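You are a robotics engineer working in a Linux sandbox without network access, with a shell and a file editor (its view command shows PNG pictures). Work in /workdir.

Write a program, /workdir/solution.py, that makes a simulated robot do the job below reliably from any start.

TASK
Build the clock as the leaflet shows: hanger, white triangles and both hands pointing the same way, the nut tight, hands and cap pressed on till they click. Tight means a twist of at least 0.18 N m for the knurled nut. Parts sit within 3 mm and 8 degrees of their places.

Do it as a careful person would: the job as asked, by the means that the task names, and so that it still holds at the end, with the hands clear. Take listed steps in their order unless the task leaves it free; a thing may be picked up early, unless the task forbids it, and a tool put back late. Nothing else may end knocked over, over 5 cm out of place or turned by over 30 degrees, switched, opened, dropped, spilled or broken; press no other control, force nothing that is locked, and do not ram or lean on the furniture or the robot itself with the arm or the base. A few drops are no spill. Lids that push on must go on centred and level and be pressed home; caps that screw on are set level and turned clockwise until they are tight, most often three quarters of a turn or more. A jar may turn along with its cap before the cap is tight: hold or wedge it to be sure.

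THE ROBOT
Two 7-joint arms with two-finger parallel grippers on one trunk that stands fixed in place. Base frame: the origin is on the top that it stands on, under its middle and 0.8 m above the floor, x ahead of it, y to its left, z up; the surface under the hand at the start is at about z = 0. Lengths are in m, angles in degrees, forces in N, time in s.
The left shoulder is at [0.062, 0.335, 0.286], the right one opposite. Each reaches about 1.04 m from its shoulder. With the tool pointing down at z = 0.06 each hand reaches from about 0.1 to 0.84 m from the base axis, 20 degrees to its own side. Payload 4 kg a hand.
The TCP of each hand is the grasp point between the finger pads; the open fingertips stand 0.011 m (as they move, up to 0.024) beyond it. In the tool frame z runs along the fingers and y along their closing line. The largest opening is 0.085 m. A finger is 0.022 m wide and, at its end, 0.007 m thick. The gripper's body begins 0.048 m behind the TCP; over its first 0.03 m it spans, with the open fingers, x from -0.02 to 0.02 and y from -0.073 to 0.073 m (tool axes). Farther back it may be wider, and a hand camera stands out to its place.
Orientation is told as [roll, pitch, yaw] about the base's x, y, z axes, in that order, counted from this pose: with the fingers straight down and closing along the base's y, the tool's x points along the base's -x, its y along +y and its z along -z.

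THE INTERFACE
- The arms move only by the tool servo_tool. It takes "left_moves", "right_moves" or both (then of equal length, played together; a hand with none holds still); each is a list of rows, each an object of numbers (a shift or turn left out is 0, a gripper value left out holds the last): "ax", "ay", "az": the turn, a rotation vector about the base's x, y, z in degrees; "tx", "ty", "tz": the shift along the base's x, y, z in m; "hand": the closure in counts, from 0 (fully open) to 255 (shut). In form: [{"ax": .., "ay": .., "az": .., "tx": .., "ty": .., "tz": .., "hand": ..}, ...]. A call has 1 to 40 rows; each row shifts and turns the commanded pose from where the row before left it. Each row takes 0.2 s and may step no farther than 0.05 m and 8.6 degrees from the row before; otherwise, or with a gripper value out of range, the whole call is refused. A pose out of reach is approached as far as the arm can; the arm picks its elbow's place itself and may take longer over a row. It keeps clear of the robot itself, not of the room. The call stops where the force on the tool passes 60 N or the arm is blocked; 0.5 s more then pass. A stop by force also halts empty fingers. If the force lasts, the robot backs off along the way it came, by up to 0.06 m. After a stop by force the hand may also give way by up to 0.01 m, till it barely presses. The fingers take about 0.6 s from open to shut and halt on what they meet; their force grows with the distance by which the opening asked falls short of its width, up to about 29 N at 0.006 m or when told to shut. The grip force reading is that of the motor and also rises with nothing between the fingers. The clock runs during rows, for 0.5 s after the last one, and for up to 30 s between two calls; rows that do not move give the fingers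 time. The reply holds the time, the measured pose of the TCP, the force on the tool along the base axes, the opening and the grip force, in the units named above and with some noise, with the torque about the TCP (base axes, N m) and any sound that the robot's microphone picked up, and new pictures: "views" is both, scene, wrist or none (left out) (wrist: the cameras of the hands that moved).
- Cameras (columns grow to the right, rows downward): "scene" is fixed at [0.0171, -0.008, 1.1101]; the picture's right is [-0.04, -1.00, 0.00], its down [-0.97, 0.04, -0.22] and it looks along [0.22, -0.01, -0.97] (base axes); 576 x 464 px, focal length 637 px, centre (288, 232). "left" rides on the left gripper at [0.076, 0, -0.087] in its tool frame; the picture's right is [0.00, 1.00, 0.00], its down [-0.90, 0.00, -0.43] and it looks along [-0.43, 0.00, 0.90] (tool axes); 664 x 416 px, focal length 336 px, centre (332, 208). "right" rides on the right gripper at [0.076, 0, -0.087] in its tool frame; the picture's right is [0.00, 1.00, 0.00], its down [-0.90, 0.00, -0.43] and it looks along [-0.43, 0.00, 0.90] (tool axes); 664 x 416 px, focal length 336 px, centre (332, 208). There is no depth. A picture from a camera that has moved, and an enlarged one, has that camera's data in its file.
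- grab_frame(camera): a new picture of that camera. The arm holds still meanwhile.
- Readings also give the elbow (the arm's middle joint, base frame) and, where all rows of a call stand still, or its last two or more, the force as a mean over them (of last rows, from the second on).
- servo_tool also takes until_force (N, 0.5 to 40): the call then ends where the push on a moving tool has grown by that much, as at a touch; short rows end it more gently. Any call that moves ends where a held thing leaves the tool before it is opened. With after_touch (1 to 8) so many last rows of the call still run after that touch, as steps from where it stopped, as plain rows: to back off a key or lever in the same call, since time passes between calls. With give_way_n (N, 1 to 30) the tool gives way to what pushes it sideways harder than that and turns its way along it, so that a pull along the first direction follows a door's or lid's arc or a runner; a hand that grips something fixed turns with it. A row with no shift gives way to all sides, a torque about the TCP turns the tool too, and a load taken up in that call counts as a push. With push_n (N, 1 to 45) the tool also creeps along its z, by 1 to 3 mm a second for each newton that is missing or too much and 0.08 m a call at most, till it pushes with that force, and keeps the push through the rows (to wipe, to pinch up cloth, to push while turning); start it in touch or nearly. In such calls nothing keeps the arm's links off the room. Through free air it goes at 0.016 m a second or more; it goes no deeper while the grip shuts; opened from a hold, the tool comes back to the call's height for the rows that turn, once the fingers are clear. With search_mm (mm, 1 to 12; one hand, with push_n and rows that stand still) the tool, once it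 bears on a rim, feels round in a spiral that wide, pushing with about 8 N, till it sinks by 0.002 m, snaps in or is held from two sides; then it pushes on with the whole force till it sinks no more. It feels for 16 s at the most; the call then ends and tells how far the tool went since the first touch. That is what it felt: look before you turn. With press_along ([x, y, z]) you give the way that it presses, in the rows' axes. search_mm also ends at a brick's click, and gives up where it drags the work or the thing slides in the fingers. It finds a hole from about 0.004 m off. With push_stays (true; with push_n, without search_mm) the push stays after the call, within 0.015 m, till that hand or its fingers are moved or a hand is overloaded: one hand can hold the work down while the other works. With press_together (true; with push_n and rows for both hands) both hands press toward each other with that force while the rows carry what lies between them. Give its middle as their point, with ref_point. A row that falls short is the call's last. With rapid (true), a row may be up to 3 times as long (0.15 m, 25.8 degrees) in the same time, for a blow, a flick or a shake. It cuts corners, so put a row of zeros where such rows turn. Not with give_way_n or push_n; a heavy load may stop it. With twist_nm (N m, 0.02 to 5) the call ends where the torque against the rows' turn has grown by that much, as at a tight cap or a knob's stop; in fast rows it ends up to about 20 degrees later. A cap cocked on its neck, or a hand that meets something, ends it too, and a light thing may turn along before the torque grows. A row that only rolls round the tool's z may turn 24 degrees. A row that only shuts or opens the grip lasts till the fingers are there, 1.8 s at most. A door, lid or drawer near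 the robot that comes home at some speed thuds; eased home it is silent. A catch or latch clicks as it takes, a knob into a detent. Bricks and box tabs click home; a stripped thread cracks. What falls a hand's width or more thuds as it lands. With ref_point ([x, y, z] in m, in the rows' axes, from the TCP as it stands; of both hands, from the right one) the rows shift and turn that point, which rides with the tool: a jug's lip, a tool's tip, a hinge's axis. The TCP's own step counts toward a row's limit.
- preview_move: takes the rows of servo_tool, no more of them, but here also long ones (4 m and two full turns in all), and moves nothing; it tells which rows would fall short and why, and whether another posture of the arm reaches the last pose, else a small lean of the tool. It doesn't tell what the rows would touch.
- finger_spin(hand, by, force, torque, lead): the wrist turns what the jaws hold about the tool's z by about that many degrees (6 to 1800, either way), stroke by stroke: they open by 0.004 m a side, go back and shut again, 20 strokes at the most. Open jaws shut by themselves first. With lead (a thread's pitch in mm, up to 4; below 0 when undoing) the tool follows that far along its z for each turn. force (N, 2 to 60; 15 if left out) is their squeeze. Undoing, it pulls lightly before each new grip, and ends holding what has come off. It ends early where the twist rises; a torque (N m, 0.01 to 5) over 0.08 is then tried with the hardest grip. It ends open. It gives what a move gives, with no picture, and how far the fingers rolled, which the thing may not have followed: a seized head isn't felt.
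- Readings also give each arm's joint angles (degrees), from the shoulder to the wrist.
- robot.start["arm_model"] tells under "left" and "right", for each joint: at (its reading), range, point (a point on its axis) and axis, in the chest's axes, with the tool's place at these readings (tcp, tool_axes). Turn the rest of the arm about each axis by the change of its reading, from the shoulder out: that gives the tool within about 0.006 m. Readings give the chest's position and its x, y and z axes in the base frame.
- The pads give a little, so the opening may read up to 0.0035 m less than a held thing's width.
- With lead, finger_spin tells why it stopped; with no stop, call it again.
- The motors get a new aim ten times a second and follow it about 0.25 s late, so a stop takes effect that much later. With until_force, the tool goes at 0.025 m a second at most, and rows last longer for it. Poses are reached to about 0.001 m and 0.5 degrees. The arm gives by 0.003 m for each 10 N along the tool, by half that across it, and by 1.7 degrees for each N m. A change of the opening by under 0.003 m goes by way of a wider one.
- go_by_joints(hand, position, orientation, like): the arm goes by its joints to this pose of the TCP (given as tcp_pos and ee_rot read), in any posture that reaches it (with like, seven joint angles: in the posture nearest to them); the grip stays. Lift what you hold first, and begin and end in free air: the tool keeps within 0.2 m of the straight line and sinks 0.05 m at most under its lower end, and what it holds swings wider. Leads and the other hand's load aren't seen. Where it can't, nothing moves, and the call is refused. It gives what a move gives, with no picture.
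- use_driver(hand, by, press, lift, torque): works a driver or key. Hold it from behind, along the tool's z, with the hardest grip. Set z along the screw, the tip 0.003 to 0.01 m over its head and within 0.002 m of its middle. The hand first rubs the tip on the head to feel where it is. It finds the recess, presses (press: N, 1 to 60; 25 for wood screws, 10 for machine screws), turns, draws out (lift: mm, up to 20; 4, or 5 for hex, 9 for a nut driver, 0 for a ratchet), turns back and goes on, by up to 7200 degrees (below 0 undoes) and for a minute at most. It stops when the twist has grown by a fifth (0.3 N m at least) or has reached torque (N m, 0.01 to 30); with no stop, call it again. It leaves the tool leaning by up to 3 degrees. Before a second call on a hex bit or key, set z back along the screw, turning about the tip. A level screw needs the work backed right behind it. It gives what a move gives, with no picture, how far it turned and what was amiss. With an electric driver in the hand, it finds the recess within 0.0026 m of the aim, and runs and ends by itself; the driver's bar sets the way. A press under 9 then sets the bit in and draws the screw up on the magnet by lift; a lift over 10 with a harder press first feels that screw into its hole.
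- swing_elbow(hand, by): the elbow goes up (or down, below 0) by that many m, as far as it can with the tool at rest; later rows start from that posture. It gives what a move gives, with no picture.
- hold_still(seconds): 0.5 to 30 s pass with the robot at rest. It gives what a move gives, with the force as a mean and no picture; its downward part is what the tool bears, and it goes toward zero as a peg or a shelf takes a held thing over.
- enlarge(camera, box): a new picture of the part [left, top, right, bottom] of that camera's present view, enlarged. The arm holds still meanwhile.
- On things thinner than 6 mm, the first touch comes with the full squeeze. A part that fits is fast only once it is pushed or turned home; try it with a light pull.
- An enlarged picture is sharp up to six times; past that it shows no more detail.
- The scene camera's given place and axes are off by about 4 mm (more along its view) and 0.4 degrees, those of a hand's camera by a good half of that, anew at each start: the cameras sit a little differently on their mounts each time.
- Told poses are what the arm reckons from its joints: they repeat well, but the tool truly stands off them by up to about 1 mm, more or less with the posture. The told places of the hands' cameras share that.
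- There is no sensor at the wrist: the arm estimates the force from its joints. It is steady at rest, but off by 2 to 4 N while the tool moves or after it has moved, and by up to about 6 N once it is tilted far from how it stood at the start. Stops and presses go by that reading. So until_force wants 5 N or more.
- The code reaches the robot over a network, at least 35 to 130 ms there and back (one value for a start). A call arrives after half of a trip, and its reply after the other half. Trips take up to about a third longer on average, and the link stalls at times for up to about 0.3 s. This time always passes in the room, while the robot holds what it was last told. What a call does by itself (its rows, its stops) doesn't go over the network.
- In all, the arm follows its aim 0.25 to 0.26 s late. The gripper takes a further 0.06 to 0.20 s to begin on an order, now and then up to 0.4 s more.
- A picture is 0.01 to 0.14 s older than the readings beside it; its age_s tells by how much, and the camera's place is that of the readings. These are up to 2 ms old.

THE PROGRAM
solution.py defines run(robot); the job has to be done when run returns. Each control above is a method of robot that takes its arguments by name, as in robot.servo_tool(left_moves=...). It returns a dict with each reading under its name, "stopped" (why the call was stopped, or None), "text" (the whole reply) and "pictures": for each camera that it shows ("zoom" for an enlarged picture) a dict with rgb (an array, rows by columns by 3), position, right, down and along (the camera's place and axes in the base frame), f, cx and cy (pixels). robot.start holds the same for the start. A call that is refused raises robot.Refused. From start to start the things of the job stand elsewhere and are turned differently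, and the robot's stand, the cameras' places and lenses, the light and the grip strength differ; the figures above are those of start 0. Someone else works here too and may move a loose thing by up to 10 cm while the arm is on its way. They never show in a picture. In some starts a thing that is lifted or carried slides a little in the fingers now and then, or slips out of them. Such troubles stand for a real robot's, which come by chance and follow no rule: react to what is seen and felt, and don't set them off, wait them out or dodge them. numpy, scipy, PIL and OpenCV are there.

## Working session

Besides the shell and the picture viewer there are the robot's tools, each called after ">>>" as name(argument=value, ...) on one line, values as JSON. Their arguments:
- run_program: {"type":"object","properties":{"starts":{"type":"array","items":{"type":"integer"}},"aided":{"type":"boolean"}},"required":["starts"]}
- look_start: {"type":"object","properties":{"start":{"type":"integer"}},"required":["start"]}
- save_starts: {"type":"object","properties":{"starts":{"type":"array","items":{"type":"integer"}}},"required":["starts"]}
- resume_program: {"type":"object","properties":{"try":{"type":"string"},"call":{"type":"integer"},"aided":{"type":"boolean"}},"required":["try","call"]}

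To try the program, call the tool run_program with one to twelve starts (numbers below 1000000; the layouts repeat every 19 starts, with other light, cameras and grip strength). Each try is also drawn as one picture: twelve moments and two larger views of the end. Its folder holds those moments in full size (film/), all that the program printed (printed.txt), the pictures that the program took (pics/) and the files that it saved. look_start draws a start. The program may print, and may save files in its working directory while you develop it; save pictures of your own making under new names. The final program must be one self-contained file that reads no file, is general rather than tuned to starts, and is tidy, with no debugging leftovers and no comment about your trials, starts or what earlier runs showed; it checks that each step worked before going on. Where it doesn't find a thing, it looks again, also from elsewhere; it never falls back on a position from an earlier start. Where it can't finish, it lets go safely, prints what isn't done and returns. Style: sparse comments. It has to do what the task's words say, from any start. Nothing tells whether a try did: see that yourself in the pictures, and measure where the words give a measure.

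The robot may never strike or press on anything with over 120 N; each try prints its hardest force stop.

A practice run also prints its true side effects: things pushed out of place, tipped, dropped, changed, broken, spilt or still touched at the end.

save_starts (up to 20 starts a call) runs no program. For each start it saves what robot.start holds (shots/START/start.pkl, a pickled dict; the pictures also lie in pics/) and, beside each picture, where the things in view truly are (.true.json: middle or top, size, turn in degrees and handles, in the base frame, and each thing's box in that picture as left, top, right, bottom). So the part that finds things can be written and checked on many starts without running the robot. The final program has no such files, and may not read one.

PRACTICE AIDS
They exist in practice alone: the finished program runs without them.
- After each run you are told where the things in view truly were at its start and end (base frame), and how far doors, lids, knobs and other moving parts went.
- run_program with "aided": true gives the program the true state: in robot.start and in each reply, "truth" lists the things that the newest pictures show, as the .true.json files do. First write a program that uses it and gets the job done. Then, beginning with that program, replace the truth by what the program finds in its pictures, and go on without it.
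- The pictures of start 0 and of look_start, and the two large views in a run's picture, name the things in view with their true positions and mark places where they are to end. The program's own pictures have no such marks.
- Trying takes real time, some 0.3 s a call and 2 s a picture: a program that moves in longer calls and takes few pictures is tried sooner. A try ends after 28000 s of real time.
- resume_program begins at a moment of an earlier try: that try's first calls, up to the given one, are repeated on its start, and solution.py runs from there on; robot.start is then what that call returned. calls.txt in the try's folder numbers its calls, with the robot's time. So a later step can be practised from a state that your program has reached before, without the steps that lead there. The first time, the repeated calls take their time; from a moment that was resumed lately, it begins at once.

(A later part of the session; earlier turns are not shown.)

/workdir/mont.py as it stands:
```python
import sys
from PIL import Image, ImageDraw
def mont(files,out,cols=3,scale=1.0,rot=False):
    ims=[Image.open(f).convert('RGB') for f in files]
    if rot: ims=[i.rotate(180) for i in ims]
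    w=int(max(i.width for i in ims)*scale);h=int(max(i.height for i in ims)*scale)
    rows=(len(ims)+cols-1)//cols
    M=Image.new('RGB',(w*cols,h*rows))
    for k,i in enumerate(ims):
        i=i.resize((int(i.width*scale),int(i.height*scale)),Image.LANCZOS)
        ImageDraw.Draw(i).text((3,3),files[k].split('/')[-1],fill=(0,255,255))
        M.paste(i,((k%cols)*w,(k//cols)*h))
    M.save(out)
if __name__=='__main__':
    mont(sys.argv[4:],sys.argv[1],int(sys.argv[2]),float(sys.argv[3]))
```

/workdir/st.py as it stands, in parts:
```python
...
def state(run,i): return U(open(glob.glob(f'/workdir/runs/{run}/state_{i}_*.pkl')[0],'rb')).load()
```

```bash
cd /workdir; cat src/b_fit.py; cat build.sh devtail.py lg.sh st.py ed.py
```

```text
# ---------------------------------------------------------------- shapes, and finding them in pictures

@dataclass
class Pose:
    p: np.ndarray
    R: np.ndarray = field(default_factory=lambda: np.eye(3))

    axis = property(lambda self: self.R[:, 2])
    tilt = property(lambda self: angle(self.axis, Z))
    yaw = property(lambda self: heading(self.R[:, 0]))

    def __call__(self, points):
        return points @ self.R.T + self.p

    def __matmul__(self, other):
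        return Pose(self(other.p), self.R @ other.R)

    def local(self, points):
        return (points - self.p) @ self.R

    def inverse(self):
        return Pose(-self.p @ self.R, self.R.T)

    def upright(self):
        return Pose(self.p, align(self.axis, Z) @ self.R)


def oval(a, b, centre=(0, 0), n=28):
    t = np.linspace(0, 2 * np.pi, n, endpoint=False)
    return np.c_[a * np.cos(t), b * np.sin(t)] + centre


def outline(corners, z, facing=None, step=1.5):
    """Edge samples along a counter-clockwise polygon (mm), as rows of place, span and two face normals."""
    corners = np.c_[corners, np.full(len(corners), z)]
    rows = []
    for a, b in zip(corners, np.roll(corners, -1, 0)):
        n = max(1, round(norm(b - a) / step))
        side = np.cross(unit(b - a), Z)
        faces = (Z, Z) if facing is None else (facing * Z, side)
        rows += [np.r_[(a + (b - a) * (i + .5) / n) / 1000, (b - a) / n / 1000, *faces] for i in range(n)]
    return np.array(rows)


def plate(corners, bottom, top, step=1.5):
    return np.r_[outline(corners, top, 1, step), outline(corners, bottom, -1, step)]


class Shape:
    """A turned body, given as (radius, height) in mm from the bottom up, with a bore and flat outlines."""

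    def __init__(self, profile=(), bore=0.0, outlines=(), rims=None):
        self.profile, self.bore = np.array(profile, float).reshape(-1, 2) / 1000, bore / 1000
        self.lines = np.concatenate([np.zeros((0, 12)), *outlines])
        rims = list(profile if rims is None else rims)
        rims += [(bore, profile[0][1]), (bore, profile[-1][1])] if bore else []
        self.rims = np.concatenate([np.zeros((0, 12))] + [
            outline(oval(r, r, n=max(14, round(4 * r))) / math.cos(math.pi / max(14, round(4 * r))), z, step=9)
            for r, z in rims if r > 0])

    def body(self):
        alone = copy.copy(self)
        alone.lines = self.lines[:0]
        return alone

    def edges(self, eye):
        """Places and spans of the edges that an eye at this place, in the shape's own axes, can see."""
        to_eye = eye - self.lines[:, :3]
        facing = np.maximum(np.sum(to_eye * self.lines[:, 6:9], 1), np.sum(to_eye * self.lines[:, 9:], 1)) > 0
        rows = [self.lines[facing, :6], self.rims[:, :6]]
        if not len(self.profile):
            return rows[0][:, :3], rows[0][:, 3:]
        far = max(norm(eye[:2]), 1e-6)
        for (r0, z0), (r1, z1) in zip(self.profile, self.profile[1:]):
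            cosine = (r0 + (eye[2] - z0) * (r1 - r0) / max(z1 - z0, 1e-9)) / far
            if z1 > z0 and abs(cosine) < 1:
                n = max(1, round((z1 - z0) / .0015))
                for a in math.atan2(eye[1], eye[0]) + vec(1, -1) * math.acos(cosine):
                    low, high = (vec(r * math.cos(a), r * math.sin(a), z) for r, z in ((r0, z0), (r1, z1)))
                    span = (high - low) / n
                    rows.append(np.c_[low + np.outer(np.arange(n) + .5, span), np.tile(span, (n, 1))])
        rows = np.concatenate(rows)
        ways = eye - rows[:, :3]
        ways /= np.linalg.norm(ways, axis=1, keepdims=True)
        steps = rows[:, None, :3] + ways[:, None] * MARCH[:, None]
        r, (radii, heights) = np.hypot(steps[..., 0], steps[..., 1]), self.profile.T
        outer = np.minimum(np.interp(steps[..., 2] - 6e-5, heights, radii, 0, 0),
                           np.interp(steps[..., 2] + 6e-5, heights, radii, 0, 0))
        seen = ~((r < outer - 6e-5) & (r > self.bore + 6e-5)).any(1)
        return rows[seen, :3], rows[seen, 3:]


MARCH = np.geomspace(.0003, .05, 26)


class View:
    """A picture and its camera; mount is how the camera sits off its told place, in its own axes."""

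    def __init__(self, picture, mount, ground=None):
        self.rgb, self.ground = picture['rgb'], ground
        self.f, self.centre = picture['f'], vec(picture['cx'], picture['cy']) - .5
        self.told = Pose(np.array(picture['position']), np.array([picture[k] for k in ('right', 'down', 'along')]).T)
        self.hidden = np.zeros(self.rgb.shape[:2], np.uint8)
        self.set_mount(mount)

    def set_mount(self, mount):
        self.camera = self.told @ Pose(mount[:3], turn(mount[3:]))

    def project(self, points):
        local = self.camera.local(points)
        return self.centre + self.f * local[..., :2] / np.maximum(local[..., 2:], 1e-3)

    def on_level(self, pixels, z):
        flat = (pixels - self.centre) / self.f
        rays = np.concatenate([flat, np.ones_like(flat[..., :1])], -1) @ self.camera.R.T
        return self.camera.p + rays * (z - self.camera.p[2]) / np.minimum(rays[..., 2:], -.05)

    def scale(self, p):
        """Pixels to the metre at a place."""
        return self.f / max(self.camera.local(p)[2], .01)

    def shows(self, pixels, margin=3):
        h, w = self.hidden.shape
        u, v = np.clip(pixels, 0, (w - 1, h - 1)).astype(int).T
        return (u >= margin) & (u < w - margin) & (v >= margin) & (v < h - margin) & (self.hidden[v, u] == 0)

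    def hull(self, points):
        return cv2.convexHull(np.clip(self.project(points), -9999, 9999).astype(np.int32))

    def hide(self, points):
        cv2.fillConvexPoly(self.hidden, self.hull(points), 1)

    @cached_property
    def tones(self):
        """Colours on a scale where an edge in shadow counts nearly as much as one in light."""
        return cv2.GaussianBlur(np.log(self.rgb.astype(np.float32) + 40), (0, 0), 1.0)

    @cached_property
    def tint(self):
        """How much redder and bluer than green each pixel is."""
        logs = np.log(cv2.GaussianBlur(self.rgb.astype(np.float32), (0, 0), .8) + 12)
        return logs[..., ::2] - logs[..., 1:2]

    @cached_property
    def table_tint(self):
        some = self.tint[:260:4, ::4].reshape(-1, 2)
        warmth = some[:, 0] - some[:, 1]
        return np.median(some[warmth > np.percentile(warmth, 70) - .15], 0)

    @cached_property
    def colours(self):
        red, blue = np.moveaxis(self.tint - (self.table_tint if self.ground is None else self.ground), -1, 0)
        light = self.rgb[..., 1] / np.median(self.rgb[:260:4, ::4, 1])
        grey = (blue - red > .22) & (blue < .5) & (red < .02) & (red > -.3)
        return {'white': grey & (light > 1.05), 'grey': grey & (light > .5),
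                'gold': (blue < -.16) & (red < .22) & (red > -.2) & (red + .35 * blue < 0),
                'orange': (red > .17) & (blue < .02) & (red - blue > .28),
                'red': (red > .4) & (blue > -.1) & (blue < .35), 'dark': grey,
                'table': (np.abs(red) < .11) & (np.abs(blue + .02) < .14) & (light > .3)}

    def sample(self, image, pixels):
        pixels = pixels.astype(np.float32)
        return cv2.remap(image, pixels[..., 0], pixels[..., 1], cv2.INTER_LINEAR, borderMode=cv2.BORDER_REPLICATE)

    def trace(self, shape, pose):
        """The shape's edges in this picture: its points, their pixels, directions and lengths in mm."""
        points, spans = shape.edges(pose.local(self.camera.p))
        pixels = self.project(pose(points))
        ways = self.project(pose(points + spans)) - pixels
        lengths = np.maximum(np.linalg.norm(ways, axis=1), 1e-6)
        return points, pixels, ways / lengths[:, None], 1000 * lengths / self.scale(pose.p)

    def match(self, shape, pose, reach):
        """For each edge point the likeliest edge of the picture within reach pixels."""
        points, pixels, ways, lengths = self.trace(shape, pose)
        keep = self.shows(pixels)
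        if keep.sum() < 8:
            return None
        points, pixels, ways, lengths = points[keep], pixels[keep], ways[keep], lengths[keep]
        normals = ways[:, ::-1] * (1, -1)
        offsets = np.arange(-math.ceil(reach) - 2, math.ceil(reach) + 3)
        across = pixels[:, None] + normals[:, None] * offsets[:, None]
        strips = [self.sample(self.tones, across + ways[:, None] * k) for k in (-2, 0, 2)]
        mean = sum(strips) / 3
        slope = np.linalg.norm(mean[:, 2:] - mean[:, :-2], axis=2) / 2
        sideways = np.linalg.norm(strips[2] - strips[0], axis=2)[:, 1:-1] / 4
        before, here, after = slope[:, :-2], slope[:, 1:-1], slope[:, 2:]
        clear = np.maximum(here - 1.5 * sideways[:, 1:-1], 0) * (here >= np.maximum(before, after))
        at = offsets[2:-2] + np.clip((before - after) / np.minimum(2 * (before + after - 2 * here), -1e-9), -.5, .5)
        best = np.arange(len(points)), np.argmax(np.sqrt(clear) * np.exp(-(at / reach) ** 2), 1)
        strength = clear[best] ** 2 / (clear[best] ** 2 + FAINT_EDGE ** 2)
        return Match(points, normals, pixels + normals * at[best][:, None], at[best], strength, lengths)

    def directions(self, shrink):
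        """A shrunken picture of edge strength times (cos, sin) of twice the edge's angle."""
        small = cv2.resize(self.tones, None, fx=shrink, fy=shrink, interpolation=cv2.INTER_AREA)
        gx, gy = (cv2.Sobel(small, -1, dx, 1 - dx) / 8 for dx in (1, 0))
        doubled = np.dstack([(gx * gx - gy * gy).sum(2), (2 * gx * gy).sum(2)])
        doubled /= (gx * gx + gy * gy).sum(2)[..., None] + (2 * FAINT_EDGE) ** 2
        doubled[cv2.resize(self.hidden, small.shape[1::-1], interpolation=cv2.INTER_NEAREST) > 0] = 0
        return cv2.GaussianBlur(doubled, (0, 0), .8)


FAINT_EDGE = .008
Match = namedtuple('Match', 'points normals targets offsets strength lengths')


@dataclass
class Fit:
    pose: Pose
    support: float = 0.0
    gain: float = -1e3


def sweep(view, shape, poses, radius, grain=.0005, within=None):
    """Slides each pose over the picture, by up to radius; returns (score, pose) at the best shift of each."""
    shrink = min(1.0, 1 / (grain * view.scale(poses[0].p)))
    field_ = view.directions(shrink)
    if within is not None:
        near = cv2.resize(within.astype(np.float32), field_.shape[1::-1], interpolation=cv2.INTER_AREA)
        field_ *= .2 + .8 * cv2.dilate(near, np.ones((7, 7), np.uint8))[..., None]
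    n = math.ceil(radius * view.scale(poses[0].p) * shrink)
    pad = n + 300
    field_ = cv2.copyMakeBorder(field_, pad, pad, pad, pad, cv2.BORDER_CONSTANT)
    found = []
    for pose in poses:
        _, pixels, ways, lengths = view.trace(shape, pose)
        cells = np.round((pixels + .5) * shrink - .5).astype(int) + pad
        keep = np.all((cells >= n) & (cells < np.array(field_.shape[1::-1]) - n), 1)
        if not keep.any():
            continue
        cells, (wx, wy), lengths = cells[keep], ways[keep].T, lengths[keep]
        low, high = cells.min(0), cells.max(0) + 1
        stencil = np.zeros((*(high - low)[::-1], 2), np.float32)
        np.add.at(stencil, tuple((cells - low).T[::-1]), np.c_[wy * wy - wx * wx, -2 * wx * wy] * lengths[:, None])
        scores = cv2.matchTemplate(field_[low[1] - n:high[1] + n, low[0] - n:high[0] + n], stencil, cv2.TM_CCORR)
        _, score, _, at = cv2.minMaxLoc(scores)
        shift = (np.array(at) - n) / shrink
        moved = view.on_level(view.project(pose.p) + shift, pose.p[2]) if radius else pose.p
        found.append((score - .25 * lengths.sum(), Pose(moved, pose.R)))
    return sorted(found, key=lambda f: -f[0])


def refine(views, shape, pose, leeway, reaches=(1.5, 1.0, .6, .4, .25, .25), frame=np.eye(3)):
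    """Pulls the shape onto the pictures' edges. leeway: how free it is along (mm) and about (degrees) frame's axes."""
    spread = np.maximum(leeway, 1e-4) * np.repeat([.001, math.pi / 180], 3)
    basis = np.kron(np.eye(2), frame) * spread
    total = np.zeros(6)
    for reach in reaches:
        rows, errors, weights = [], [], []
        for view in views:
            pixels = max(2.0, reach * view.scale(pose.p) / 1000)
            m = view.match(shape, pose, pixels)
            if m is None:
                continue
            local = view.camera.local(pose(m.points))
            pull = np.c_[m.normals, -np.sum(m.normals * local[:, :2], 1) / local[:, 2]] * view.f / local[:, 2:]
            pull = pull @ view.camera.R.T
            rows.append(np.c_[pull, np.cross(pose(m.points) - pose.p, pull)] @ basis / pixels)
            errors.append(m.offsets / pixels)
            weights.append(m.strength * m.lengths)
        if not rows:
            return Fit(pose)
        J, e, w = map(np.concatenate, (rows, errors, weights))
        step = np.zeros(6)
        for _ in range(4):
            weighted = J.T * (w / (1 + (2.5 * (e - J @ step)) ** 2) ** 2)
            step = np.linalg.solve(weighted @ J + np.eye(6), weighted @ e - total)
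        total += step
        move = basis @ step
        pose = Pose(pose.p + move[:3], turn(np.degrees(move[3:])) @ pose.R)
    return rate(views, shape, pose)


def rate(views, shape, pose):
    """support: the share of the shape's edges that the pictures bear out; gain: their length, less the rest."""
    borne = length = 0.0
    for view in views:
        pixels = max(1.5, .00025 * view.scale(pose.p))
        m = view.match(shape, pose, pixels)
        if m is not None:
            borne += np.sum(m.strength * np.exp(-(m.offsets / pixels) ** 4) * m.lengths)
            length += m.lengths.sum()
    return Fit(pose, borne / length, borne - .4 * length) if length else Fit(pose)


def calibrate(views, shape, poses):
    """The camera's mount, and the upright shape's pose, that make the views agree. poses: its fit in each view."""
    matches = [view.match(shape, pose, 2.5) for view, pose in zip(views, poses)]
    start = Pose(at_height(np.mean([pose.p for pose in poses], 0), MOVEMENT_TOP), poses[0].upright().R)
    units = vec(.002, .002, .007, .2, .2, .2)

    def placed(x):
        return Pose(start.p + vec(x[6], x[7], 0) / 100, turn(Z, 5 * x[8]) @ start.R)

    def errors(x):
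        found = [x]
        for view, m, sag in zip(views, matches, x[9:].reshape(-1, 3)):
            view.set_mount(x[:6] * units)
            across = np.sum((view.project(placed(x)(m.points) + sag * .0001) - m.targets) * m.normals, 1)
            found.append(across * m.strength * .5 / (1 + m.offsets ** 2))
        return np.concatenate(found)

    x = least_squares(errors, np.zeros(9 + 3 * len(views)), method='lm').x
    errors(x)
    return x[:6] * units, placed(x)

#!/bin/bash
# build.sh dev [LAST] | final
cd /workdir; cat src/*.py > core.py; echo "def DEBUG(*a): pass" >> core.py
if [ "$1" = final ]; then cat src/*.py | grep -v '#dbg$' > solution.py
else (cat src/*.py devtail.py; echo "LAST = ${2:-99}") > solution.py; fi
python -c "import ast;ast.parse(open('solution.py').read())"; wc -l solution.py

# ======================================================== development harness
import os, pickle, time, sys, traceback, builtins
np.set_printoptions(precision=4, suppress=True, linewidth=200)
_n = [0]
def DEBUG(tag, view, shape, fit):
    im = np.ascontiguousarray(view.rgb).copy(); im[view.hidden > 0] //= 2
    _, px, w, _ = view.trace(shape, fit.pose)
    for p, ww in zip(px, w):
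        cv2.line(im, tuple(np.clip((p - ww * 1.5) * 16, -1e6, 1e6).astype(int)), tuple(np.clip((p + ww * 1.5) * 16, -1e6, 1e6).astype(int)), (0, 255, 0), 1, cv2.LINE_AA, 4)
    cv2.putText(im, f'{tag} {fit.support:.2f}', (3, 24), 0, .8, (0, 255, 255), 2)
    _n[0] += 1; os.makedirs('dbg', exist_ok=True)
    cv2.imwrite(f'dbg/{_n[0]:03d}_{tag}.jpg', im[..., ::-1])
    pickle.dump(dict(told=(view.told.p, view.told.R), camera=(view.camera.p, view.camera.R), f=view.f, centre=view.centre, ground=view.ground, pose=(fit.pose.p, fit.pose.R), rgb=cv2.imencode('.png', view.rgb)[1], hidden=cv2.imencode('.png', view.hidden)[1]), open(f'dbg/{_n[0]:03d}_{tag}.pkl', 'wb'))
class _P(pickle.Pickler):
    def persistent_id(self, o):
        if o is _P.robot: return 'robot'
        if isinstance(o, (Kind, Shape)):
            for k, v in globals().items():
                if v is o: return k
        if isinstance(o, type) and globals().get(o.__name__) is o and o.__name__ in 'Builder Link Arm View Pose Bench Clutter Part Shape Solid'.split(): return o.__name__
class _U(pickle.Unpickler):
    def persistent_load(self, k): return _P.robot if k == 'robot' else globals()[k]
def run(robot):
    _P.robot = robot; t0 = time.time(); log = open('log.txt', 'w', buffering=1); say = builtins.print
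    globals()['print'] = lambda *a: say(*a, file=log)
    first = 0
    if 'arm_model' in robot.start and robot.start['clock'] < 1: b = Builder(robot)
    else:
        import glob
        f = [f for f in glob.glob('/workdir/runs/*/state_*.pkl') if f.endswith(f"_{robot.start['clock']}.pkl") and f.split('/')[3].split('_')[1] == os.getcwd().split('_')[-1]]
        f = sorted(f)[-1]; b = _U(open(f, 'rb')).load(); first = int(f.split('state_')[1].split('_')[0]); say('resumed', f)
    steps = b.steps(); out = []
    for i, (name, step) in list(enumerate(steps))[first:LAST]:
        try: step()
        except Exception as e:
            print(traceback.format_exc()); say('FAILED', name, repr(e)); break
        b.link.call('hold_still', seconds=.5)
        print('DONE', name, b.link.readings['clock'], round(time.time() - t0), 'cpu', round(time.process_time()))
        _P(open(f"state_{i + 1}_{b.link.readings['clock']}.pkl", 'wb')).dump(b)
    else: say('all done', b.link.readings['clock'], round(time.time() - t0))
    b.stand_clear()
#!/bin/bash
# lg.sh RUN START [from-pattern] [n]
grep -v -e '   scan' -e 'force on the tool changed' /workdir/runs/$1_start$2/log.txt | sed -n "/${3:-.}/,\$p" | cut -c1-170 | head -${4:-40}
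import sys,pickle,glob; sys.path.insert(0,'/workdir')
import core; from core import *
np.set_printoptions(precision=4,suppress=True,linewidth=200)
class U(pickle.Unpickler):
    def persistent_load(s,k): return None if k=='robot' else getattr(core,k)
def state(run,i): return U(open(glob.glob(f'/workdir/runs/{run}/state_{i}_*.pkl')[0],'rb')).load()
def sub(f,a,b,n=1):
    f='/workdir/src/'+[x for x in __import__('os').listdir('/workdir/src') if x.startswith(f)][0]
    s=open(f).read(); assert s.count(a)>=1,(f,a); assert n==0 or s.count(a)==1,('many',a); open(f,'w').write(s.replace(a,b))
def between(f,a,b,new):
    f='/workdir/src/'+[x for x in __import__('os').listdir('/workdir/src') if x.startswith(f)][0]
    s=open(f).read(); i=s.index(a); j=s.index(b,i+1) if b else len(s); open(f,'w').write(s[:i]+new+s[j:])
```

```bash
cd /workdir; ./lg.sh 024 10 'DONE steel' 140
```

```text
DONE steel washer 454.7 916 cpu 23
  grasp knurled nut left cost 1.8 direct True slant 9 yaw 0 open 0.038 p [ 0.115  -0.0083  0.0264]
   spot knurled nut [ 0.1118 -0.009  -0.    ] s0.73 t0
  grasp knurled nut left cost 1.7 direct True slant 9 yaw 0 open 0.038 p [ 0.1152 -0.009   0.0264]
   spot knurled nut [ 0.112 -0.009  0.   ] s0.74 t0
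   gripped gap 0.0249 force 20.0 at [-0.0002 -0.0004 -0.0001]
   hand knurled nut was [ 0.9 -0.  26.5] steady [-0.  -0.1 27. ] s0.61 free [-0.8 -0.1 28.4] s0.80 turn 0.5 gap 0.0249
   shaft [-0.32  0.58 -0.  ] yaw 0.17 s0.69
   hand knurled nut was [-0.  -0.1 27. ] steady [-0.6 -0.  28.5] s0.68 free [-0.6 -0.  28.6] s0.69 turn 0.2 gap 0.0241
   stir True from [ 0.36 -0.24] at -2.1 F [-0.2 -4.   2. ] gap 0.0241
   insert (0, 0) short -1.2 rise 0.0 off [ 0.26 -1.84] F [ 0.4 -3.3  4.4] gap 0.0241 []
  seated knurled nut off [ 0.  -0.3  0.1] yaw -0.0 tilt 0.0 [0.67 0.22 0.27 0.19 0.1 ]
DONE knurled nut 499.8 1020 cpu 30
  face [0.3339 0.0425 0.0588] yaw 0.60 s0.92
  holder right 33
   nut [0.3343 0.0401 0.0716] s0.79
   spin ['fingers rolled: 1030.0\nstrokes: 6'] [0.3346 0.0411 0.0946] 150 []
   spin ['fingers rolled: 950.0\nstrokes: 6'] [0.334  0.0411 0.0933] 100 []
   stop finger_spin it turns too hard, or the strokes slip, at about 0.24 N m
   spin ['fingers rolled: 213.0\nstrokes: 4\nstopped: it turns too hard, or the strokes slip, at about 0.24 N m'] [0.3353 0.042  0.0933] -138 []
   nut [0.3364 0.0417 0.0636] s0.73
  face [0.3355 0.0421 0.0585] yaw 0.70 s0.92
DONE tightening the nut 714.5 1879 cpu 31
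  grasp stud left cost 0.5 direct True slant 0 yaw -80 open 0.027 p [ 0.4176 -0.1071  0.0404]
   spot stud [ 0.4171 -0.1089  0.009 ] s0.94 t0
  grasp stud left cost 0.3 direct True slant 0 yaw -80 open 0.027 p [ 0.4171 -0.1089  0.0404]
   spot stud [ 0.4172 -0.1092  0.009 ] s0.92 t0
   gripped gap 0.0137 force 20.9 at [ 0.0006 -0.     -0.0005]
   hand stud was [-0.2  0.  30.9] steady [-0.1  0.2 30.9] s0.76 free [ 0.1  0.2 30.7] s0.76 turn 0.3 gap 0.0137
   hole left [-0.37 -0.09 -0.  ] s0.82 [0.07 0.01 0.  ] s0.56
   hand stud was [-0.1  0.2 30.9] steady [-0.1  0.2 30.9] s0.74 free [ 0.4  0.2 30.5] s0.76 turn 1.0 gap 0.0137
   stir True from [0.38 0.13] at -2.9 F [-1.9  0.3 -0.4] gap 0.0137
   insert (0, 0) short -0.5 rise 0.0 off [ 1.18 -0.47] F [-2.9  0.5  4.5] gap 0.0137 []
  seated stud off [-1.  -0.4  0.1] yaw -0.0 tilt 0.1 [0.82 0.18 0.26 0.1  0.14]
DONE stud 1 751.8 1943 cpu 32
  grasp stud left cost 0.3 direct True slant 0 yaw -80 open 0.027 p [ 0.2354 -0.0788  0.0416]
   spot stud [ 0.2368 -0.077   0.009 ] s0.96 t0
  grasp stud left cost 0.2 direct True slant 0 yaw -80 open 0.027 p [ 0.2368 -0.077   0.0404]
   spot stud [ 0.2366 -0.0773  0.009 ] s0.93 t0
   gripped gap 0.0137 force 19.2 at [-0.0006  0.0004 -0.0007]
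   hand stud was [ 0.6 -0.  30.7] steady [ 0.6 -0.  31.3] s0.72 free [ 0.5 -0.  31.7] s0.72 turn 1.4 gap 0.0137
   hole left [-0.39 -0.95  0.  ] s0.77 [0.09 0.11 0.  ] s0.49
   hand stud was [ 0.6 -0.  31.3] steady [ 0.5 -0.  31.4] s0.69 free [ 0.4 -0.  31.5] s0.68 turn 0.1 gap 0.0137
   stir True from [-0.14  0.02] at -3.2 F [-3.4 -3.   0.2] gap 0.0137
   insert (0, 0) short -0.6 rise 0.0 off [ 0.36 -0.78] F [-2.3  0.3  0.6] gap 0.0137 []
  seated stud off [0.1 0.3 0.1] yaw 0.0 tilt 0.0 [0.9  0.28 0.25 0.14 0.21]
DONE stud 2 786.1 2005 cpu 33
  grasp stud left cost 0.3 direct True slant 0 yaw -60 open 0.027 p [ 0.1847 -0.1268  0.0404]
   spot stud [ 0.1853 -0.128   0.009 ] s0.96 t0
  grasp stud left cost 0.2 direct True slant 0 yaw -60 open 0.027 p [ 0.1853 -0.128   0.0404]
   spot stud [ 0.1852 -0.1281  0.009 ] s0.90 t0
   gripped gap 0.014 force 19.4 at [ 0.0001 -0.0006  0.    ]
   hand stud was [-0.5 -0.  31.4] steady [-0.3  0.2 31.5] s0.72 free [-0.8  0.1 32.8] s0.70 turn 1.3 gap 0.014
   hole left [-0.73 -1.39 -0.  ] s0.77 [-0.12  0.08  0.  ] s0.66
   hand stud was [-0.3  0.2 31.5] steady [ 0.   0.3 30.9] s0.69 free [ 0.5  0.3 30.4] s0.70 turn 0.6 gap 0.014
   stir True from [0.05 0.04] at -3.4 F [-2.4  1.6  0.5] gap 0.014
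   insert (0, 0) short 0.3 rise 0.0 off [-0.55 -0.66] F [0.2 0.5 2.5] gap 0.014 []
  seated stud off [-0.5  1.2  0.2] yaw 0.0 tilt 0.0 [0.92 0.76 0.22 0.28 0.06]
DONE stud 3 821.6 2066 cpu 34
  grasp stud left cost 0.8 direct True slant 0 yaw 90 open 0.027 p [ 0.2614 -0.1813  0.0314]
   spot stud [ 0.2621 -0.1835 -0.    ] s0.95 t0
  grasp stud left cost 0.8 direct True slant 0 yaw 90 open 0.027 p [ 0.2621 -0.1805  0.0314]
   spot stud [ 0.2623 -0.1835 -0.    ] s0.88 t0
   gripped gap 0.014 force 19.2 at [-0.0005 -0.0006  0.0003]
   hand stud was [-2.4 -0.  31.7] steady [-3.2  0.1 32. ] s0.68 free [-3.1  0.  32.1] s0.69 turn 0.4 gap 0.014
   hole left [-1.08 -0.25 -0.  ] s0.88 [-0.22  0.02  0.  ] s0.71
   hand stud was [-3.2  0.1 32. ] steady [-3.3  0.1 32.2] s0.74 free [-3.4  0.  32.3] s0.74 turn 0.1 gap 0.014
   stir True from [0.39 0.65] at -3.1 F [-1.4 -2.1 -3. ] gap 0.014
   insert (0, 0) short -0.7 rise 0.0 off [0.09 0.35] F [-0.8  0.  -0.7] gap 0.014 []
  seated stud off [0.2 0.7 0. ] yaw 0.0 tilt 0.0 [0.94 0.25 0.29 0.2  0.23]
DONE stud 4 863.0 2127 cpu 37
  grasp hour hand right cost 1.3 direct True slant 0 yaw 72 open 0.028 p [0.2077 0.1681 0.0359]
   spot hour hand [0.2069 0.168  0.009 ] s0.81 t0
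  grasp hour hand right cost 0.3 direct True slant 0 yaw 72 open 0.028 p [0.2069 0.168  0.0359]
   spot hour hand [0.2071 0.1677 0.009 ] s0.71 t0
   gripped gap 0.0148 force 18.6 at [-0.0002  0.0001 -0.0004]
   hand hour hand was [ 0.3 -0.  26.5] steady [-0.7 -0.5 26.9] s0.69 free [-1.  -0.5 26.6] s0.71 turn 5.2 gap 0.0148
   shaft [ 0.68 -0.72 -0.  ] yaw 0.17 s0.73
   hand hour hand was [-0.7 -0.5 26.9] steady [-0.4 -0.5 26.6] s0.66 free [ 0.2 -0.5 26.7] s0.69 turn 2.7 gap 0.0148
   stir True from [ 0.12 -0.72] at -2.7 F [ 0.   0.4 -1.2] gap 0.0148
   insert (0, 0) short -0.2 rise 0.0 off [ 0.12 -0.22] F [0.5 1.  0.5] gap 0.0148 ['snap']
  seated hour hand off [-0.4  0.3  0.1] yaw -0.2 tilt 0.0 [0.66 0.52 0.27 0.24 0.15]
DONE hour hand 919.0 2208 cpu 40
  grasp minute hand right cost 0.4 direct True slant 0 yaw 51 open 0.028 p [0.0778 0.1536 0.0269]
   spot minute hand [0.0776 0.153  0.    ] s0.96 t0
  grasp minute hand right cost 0.3 direct True slant 0 yaw 51 open 0.028 p [0.0776 0.153  0.0269]
   spot minute hand [0.0777 0.1526 0.    ] s0.90 t0
   gripped gap 0.0148 force 18.9 at [ 0.0002 -0.0001 -0.    ]
   hand minute hand was [ 0.2  0.  26.9] steady [-1.  -0.5 26.9] s0.84 free [-1.3 -0.5 27.4] s0.84 turn 0.3 gap 0.0148
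   shaft [0.06 0.22 0.  ] yaw 0.17 s0.74
   hand minute hand was [-1.  -0.5 26.9] steady [-1.1 -0.5 27. ] s0.75 free [-2.3 -0.6 28.9] s0.81 turn 1.4 gap 0.0148
   stir True from [-0.18  0.07] at -3.3 F [ 0.3 -0.3  0.1] gap 0.0148
   insert (0, 0) short -2.9 rise 0.0 off [ 1.12 -1.13] F [ 3.5 -1.9 -1.8] gap 0.0148 ['snap']
  seated minute hand off [-1.   0.3 -0. ] yaw 0.0 tilt 0.1 [0.93 0.47 0.5  0.38 0.3 ]
DONE minute hand 961.3 2282 cpu 42
  grasp cap right cost 0.4 direct True slant 0 yaw 170 open 0.026 p [0.4734 0.1004 0.0343]
   spot cap [0.4731 0.1003 0.009 ] s0.95 t0
  grasp cap right cost 0.4 direct True slant 0 yaw 170 open 0.026 p [0.4731 0.1003 0.0344]
   spot cap [0.4729 0.1001 0.009 ] s0.94 t0
   gripped gap 0.0129 force 18.4 at [ 0.0003 -0.0002  0.0012]
   hand cap was [ 0.6  0.  26.6] steady [-0.9 -0.5 26.2] s0.74 free [-0.2 -0.4 24.1] s0.75 turn 10.7 gap 0.0129
   shaft [-0.92  0.32 -0.  ] yaw 0.17 s0.62
   hand cap was [-0.9 -0.5 26.2] steady [-0.5 -0.6 25.6] s0.78 free [ 0.4 -0.6 23. ] s0.83 turn 12.6 gap 0.0129
   stir False from [-0.04  0.01] at -0.9 F [-0.9 -2.4  2.2] gap 0.0129
   insert (0, 0) short 2.7 rise 0.0 off [ 0.26 -0.59] F [-0.4 -1.2  2.5] gap 0.0129 []
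   hand cap was [ 0.4 -0.6 23. ] steady [ 0.2 -0.6 23.1] s0.72 free [ 0.8 -0.6 21.9] s0.79 turn 3.3 gap 0.0129
   hand cap was [ 0.8 -0.6 21.9] steady [ 0.9 -0.6 21.8] s0.82 free [ 0.9 -0.6 21.7] s0.82 turn 0.2 gap 0.0129
  set down cap [0.2546 0.1811 0.0139] tilt 1 short -0.0007
  grasp cap right cost 0.4 direct True slant 1 yaw 140 open 0.026 p [0.2542 0.1813 0.0393]
   spot cap [0.255  0.1825 0.009 ] s0.96 t0
  grasp cap right cost 0.4 direct True slant 0 yaw 140 open 0.026 p [0.255  0.1825 0.0343]
   spot cap [0.2552 0.1825 0.009 ] s0.97 t0
   gripped gap 0.0129 force 17.9 at [-0.0001  0.      0.0006]
   hand cap was [ 0.2 -0.  26. ] steady [-0.8 -0.5 25.3] s0.72 free [ 0.  -0.6 22.9] s0.80 turn 12.8 gap 0.0129
   shaft [ 0.05 -0.34  0.  ] yaw 0.17 s0.68
   hand cap was [ 0.  -0.6 22.9] steady [ 0.2 -0.6 22.6] s0.83 free [ 0.4 -0.6 22.3] s0.85 turn 0.0 gap 0.0129
   stir True from [-0.09  0.21] at -0.9 F [-0.4 -1.9  4.6] gap 0.0129
   insert (0, 0) short 2.8 rise 0.0 off [0.11 0.31] F [-0.2 -0.7  1.8] gap 0.0129 []
   hand cap was [ 0.2 -0.6 22.6] steady [-0.3 -0.6 22.7] s0.69 free [-1.1 -0.5 24.4] s0.71 turn 6.1 gap 0.0129
   stir True from [ 0.37 -0.41] at -1.7 F [ 0.3 -2.1  1.7] gap 0.0129
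   insert (1, 0) short 2.3 rise 0.0 off [ 0.17 -0.61] F [-0.6 -2.1  1. ] gap 0.0129 []
   hand cap was [-0.3 -0.6 22.7] steady [-0.3 -0.6 22.8] s0.66 free [ 0.3 -0.6 21.4] s0.85 turn 4.2 gap 0.0129
   hand cap was [ 0.3 -0.6 21.4] steady [ 0.4 -0.6 21.3] s0.82 free [ 0.1 -0.6 22. ] s0.82 turn 1.8 gap 0.0129
  set down cap [0.2741 0.2008 0.0147] tilt 1 short -0.0005
  grasp cap right cost 0.3 direct True slant 1 yaw 80 open 0.026 p [0.2741 0.2011 0.0401]
   spot cap [0.2741 0.2016 0.009 ] s0.94 t0
  grasp cap right cost 0.3 direct True slant 0 yaw 80 open 0.026 p [0.2741 0.2016 0.0344]
   spot cap [0.274  0.2012 0.009 ] s0.95 t0
   gripped gap 0.0129 force 18.9 at [ 0.0001 -0.0001 -0.0002]
   hand cap was [ 0.3 -0.  25.2] steady [-0.7 -0.6 24.5] s0.77 free [-0.1 -0.5 22.7] s0.79 turn 10.4 gap 0.0129
   shaft [ 0.61  0.26 -0.  ] yaw 0.17 s0.65
   hand cap was [-0.7 -0.6 24.5] steady [-0.5 -0.6 24.2] s0.78 free [-0.4 -0.6 24. ] s0.77 turn 0.1 gap 0.0129
   stir True from [ 0.44 -0.37] at -3.8 F [ 1.8  0.7 -0.4] gap 0.0129
   insert (0, 0) short -1.8 rise 0.0 off [ 0.04 -0.17] F [ 0.2 -1.5  3. ] gap 0.0129 []
   press short -1.7 F [ 0.3 -0.3  0.7] []
  seated cap off [-0.3  0.1  0.1] yaw -0.0 tilt 0.0 [0.99 0.27 0.38 0.14 0.15]
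DONE cap 1097.9 2563 cpu 47
```

```bash
cd /workdir; ls runs/024_start10 runs/024_start10/film; cat runs/024_start10/printed.txt | tail -30; ls runs/024_start10/dbg | tail -70 | tr '\n' ' '; grep -n -i 'thud\|heard' runs/024_start10/calls.txt | head
```

```text
runs/024_start10:
calls.txt
dbg
film
film.png
log.txt
pics
printed.txt
solution.py
state_10_786.1.pkl
state_11_821.6.pkl
state_12_863.0.pkl
state_13_919.0.pkl
state_14_961.3.pkl
state_15_1097.9.pkl
state_1_83.1.pkl
state_2_129.7.pkl
state_3_311.9.pkl
state_4_339.6.pkl
state_5_408.1.pkl
state_6_454.7.pkl
state_7_499.8.pkl
state_8_714.5.pkl
state_9_751.8.pkl

runs/024_start10/film:
00_0s.png
01_39s.png
02_63s.png
03_106s.png
04_156s.png
05_230s.png
06_289s.png
07_407s.png
08_660s.png
09_863s.png
10_959s.png
11_1105s.png
all done 1097.9 2563
077_hand.jpg 077_hand.pkl 078_seated.jpg 078_seated.pkl 079_spot.jpg 079_spot.pkl 080_spot.jpg 080_spot.pkl 081_hand.jpg 081_hand.pkl 082_shaft.jpg 082_shaft.pkl 083_hand.jpg 083_hand.pkl 084_seated.jpg 084_seated.pkl 085_spot.jpg 085_spot.pkl 086_spot.jpg 086_spot.pkl 087_hand.jpg 087_hand.pkl 088_shaft.jpg 088_shaft.pkl 089_hand.jpg 089_hand.pkl 090_seated.jpg 090_seated.pkl 091_spot.jpg 091_spot.pkl 092_spot.jpg 092_spot.pkl 093_hand.jpg 093_hand.pkl 094_shaft.jpg 094_shaft.pkl 095_hand.jpg 095_hand.pkl 096_hand.jpg 096_hand.pkl 097_hand.jpg 097_hand.pkl 098_spot.jpg 098_spot.pkl 099_spot.jpg 099_spot.pkl 100_hand.jpg 100_hand.pkl 101_shaft.jpg 101_shaft.pkl 102_hand.jpg 102_hand.pkl 103_hand.jpg 103_hand.pkl 104_hand.jpg 104_hand.pkl 105_hand.jpg 105_hand.pkl 106_spot.jpg 106_spot.pkl 107_spot.jpg 107_spot.pkl 108_hand.jpg 108_hand.pkl 109_shaft.jpg 109_shaft.pkl 110_hand.jpg 110_hand.pkl 111_seated.jpg 111_seated.pkl 
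```

View /workdir/runs/024_start10/film.png

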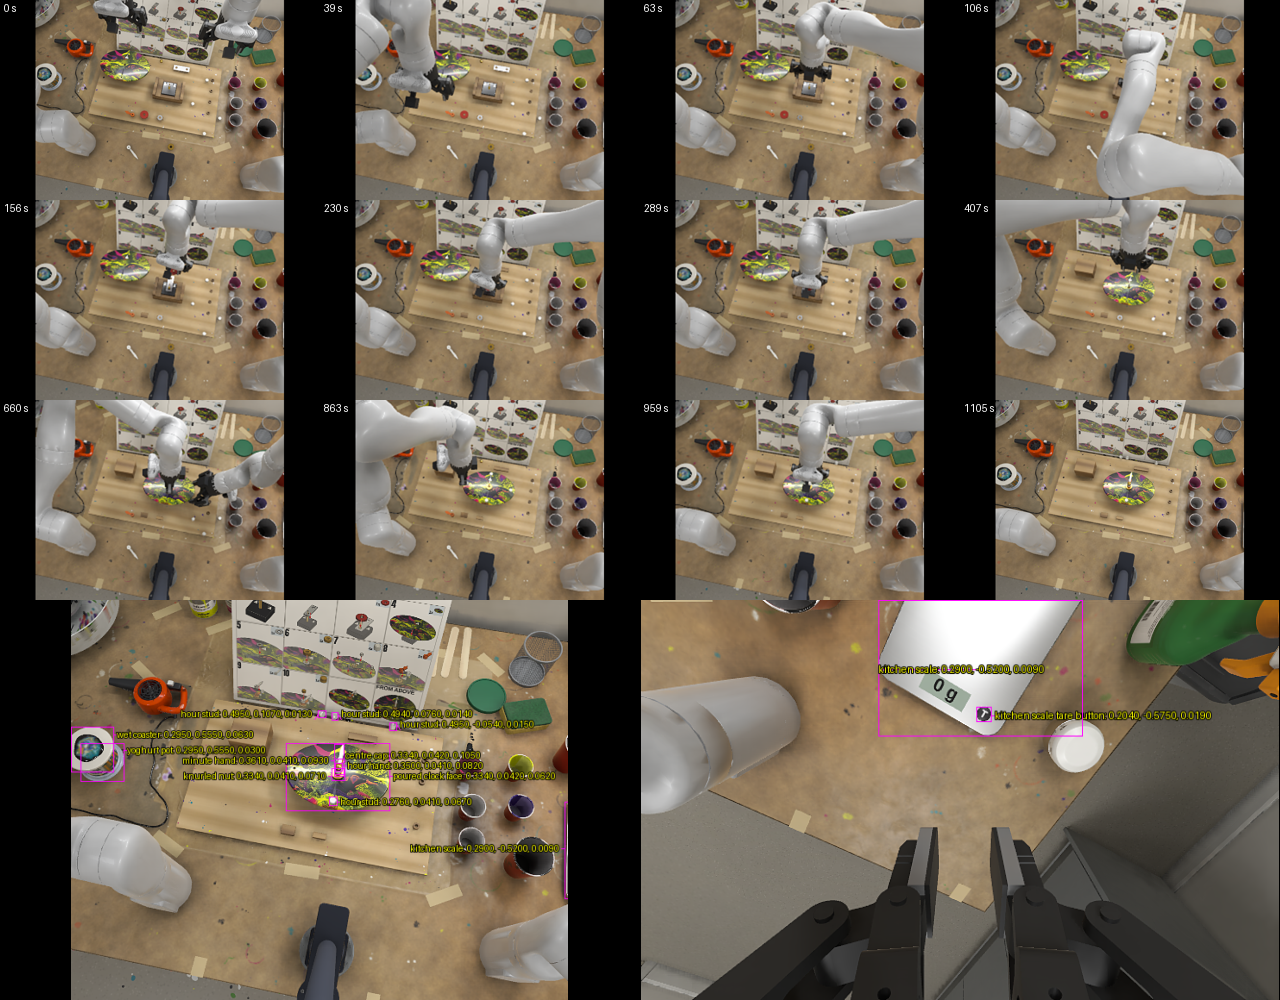

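```bash
cd /workdir; d=runs/024_start10/dbg; ls $d/*seated.jpg; python mont.py v/m.png 3 .6 $(ls $d/*seated.jpg | tail -7) runs/024_start10/film/09_863s.png runs/024_start10/film/10_959s.png
```

```text
runs/024_start10/dbg/006_seated.jpg
runs/024_start10/dbg/028_seated.jpg
runs/024_start10/dbg/044_seated.jpg
runs/024_start10/dbg/050_seated.jpg
runs/024_start10/dbg/060_seated.jpg
runs/024_start10/dbg/066_seated.jpg
runs/024_start10/dbg/072_seated.jpg
runs/024_start10/dbg/078_seated.jpg
runs/024_start10/dbg/084_seated.jpg
runs/024_start10/dbg/090_seated.jpg
runs/024_start10/dbg/111_seated.jpg
```

View /workdir/v/m.png

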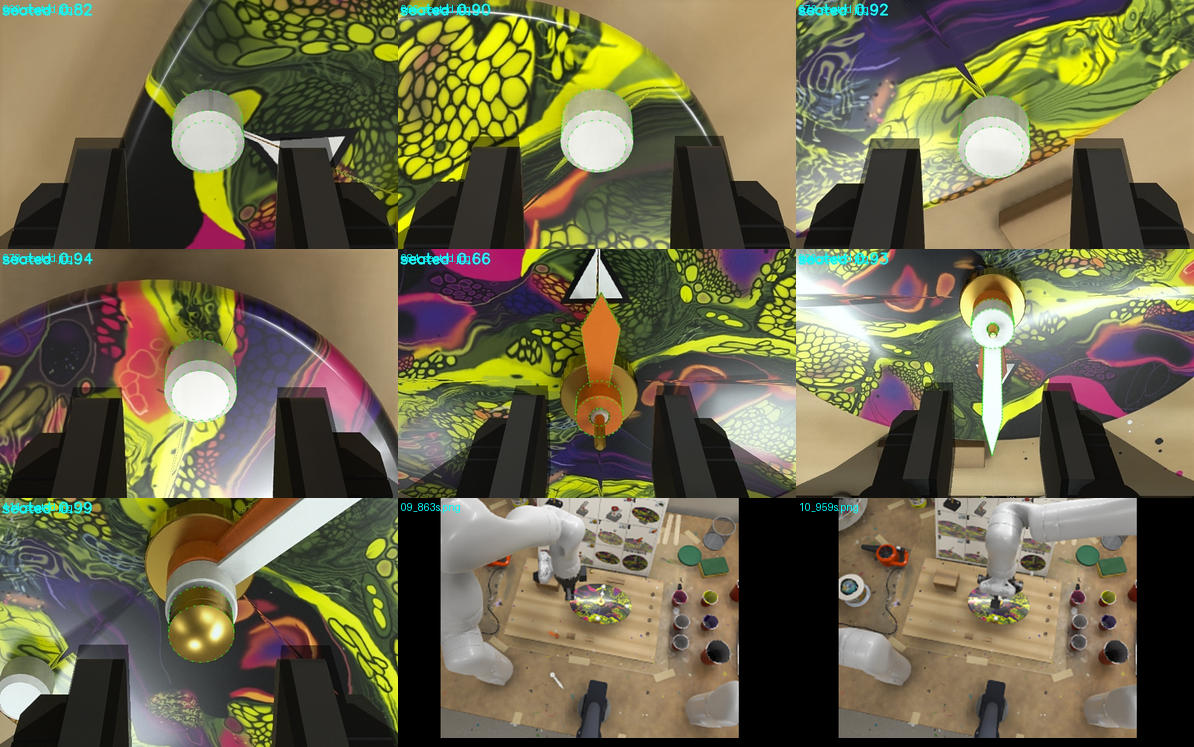

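```bash
cd /workdir; d=runs/024_start10; awk '{print}' $d/calls.txt | sed -n '/ 86[0-9]\.[0-9]/,/ 96[0-9]\.[0-9]/p' | cut -c1-150 | head -90; ls $d/pics | tail -60 | grep png | tr '\n' ' '; python - <<'E'
from st import *
for i in (12,13,14,15):
    b=state('024_start10',i); print(i,b.link.sounds)
E
```

```text
457 860.7 s servo_tool
458 861.7 s servo_tool
459 861.8 s enlarge
460 863.0 s hold_still
461 868.5 s servo_tool
462 869.8 s servo_tool
463 878.6 s servo_tool
464 883.6 s servo_tool
465 883.7 s enlarge
466 885.4 s servo_tool
467 885.6 s preview_move
468 886.8 s servo_tool
469 886.9 s enlarge
470 888.6 s servo_tool
471 890.6 s servo_tool
472 891.8 s servo_tool
473 893.2 s servo_tool
474 894.6 s servo_tool
475 894.7 s enlarge
476 899.0 s servo_tool
477 899.1 s enlarge
478 899.2 s enlarge
479 900.5 s servo_tool
480 901.7 s servo_tool
481 902.8 s servo_tool
482 903.8 s servo_tool
483 904.7 s servo_tool
484 910.1 s servo_tool
485 912.2 s servo_tool
486 913.2 s servo_tool
487 914.4 s servo_tool
488 915.6 s servo_tool
489 916.6 s servo_tool
490 917.6 s servo_tool
491 917.7 s enlarge
492 919.0 s hold_still
493 920.4 s servo_tool
494 924.0 s servo_tool
495 924.1 s enlarge
496 926.0 s servo_tool
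497 926.1 s preview_move
498 927.3 s servo_tool
499 927.4 s enlarge
500 929.1 s servo_tool
501 931.1 s servo_tool
502 932.8 s servo_tool
503 934.2 s servo_tool
504 935.6 s servo_tool
505 935.8 s enlarge
506 942.1 s servo_tool
507 942.2 s enlarge
508 942.4 s enlarge
509 943.6 s servo_tool
510 944.7 s servo_tool
511 945.7 s servo_tool
512 946.7 s servo_tool
513 952.1 s servo_tool
514 954.6 s servo_tool
515 955.6 s servo_tool
516 956.6 s servo_tool
517 957.9 s servo_tool
518 958.9 s servo_tool
519 959.9 s servo_tool
520 960.0 s enlarge
526_zoom.png 527_zoom.png 541_zoom.png 545_zoom.png 549_zoom.png 555_zoom.png 557_zoom.png 558_zoom.png 571_zoom.png 575_zoom.png 579_zoom.png 585_zoom.png 587_zoom.png 588_zoom.png 597_zoom.png 600_zoom.png 609_zoom.png 614_zoom.png 620_zoom.png 622_zoom.png 623_zoom.png 632_zoom.png 640_zoom.png 643_zoom.png 653_zoom.png 657_zoom.png 663_zoom.png 665_zoom.png 666_zoom.png 680_zoom.png 12 []
13 ['snap']
14 ['snap', 'snap']
15 ['snap', 'snap']
```

```bash
cd /workdir; d=runs/024_start10/dbg; python mont.py v/m.png 3 .6 $d/08[1-49]_*.jpg $d/08[78]*.jpg $d/090*.jpg
```

```text
(no output)
```

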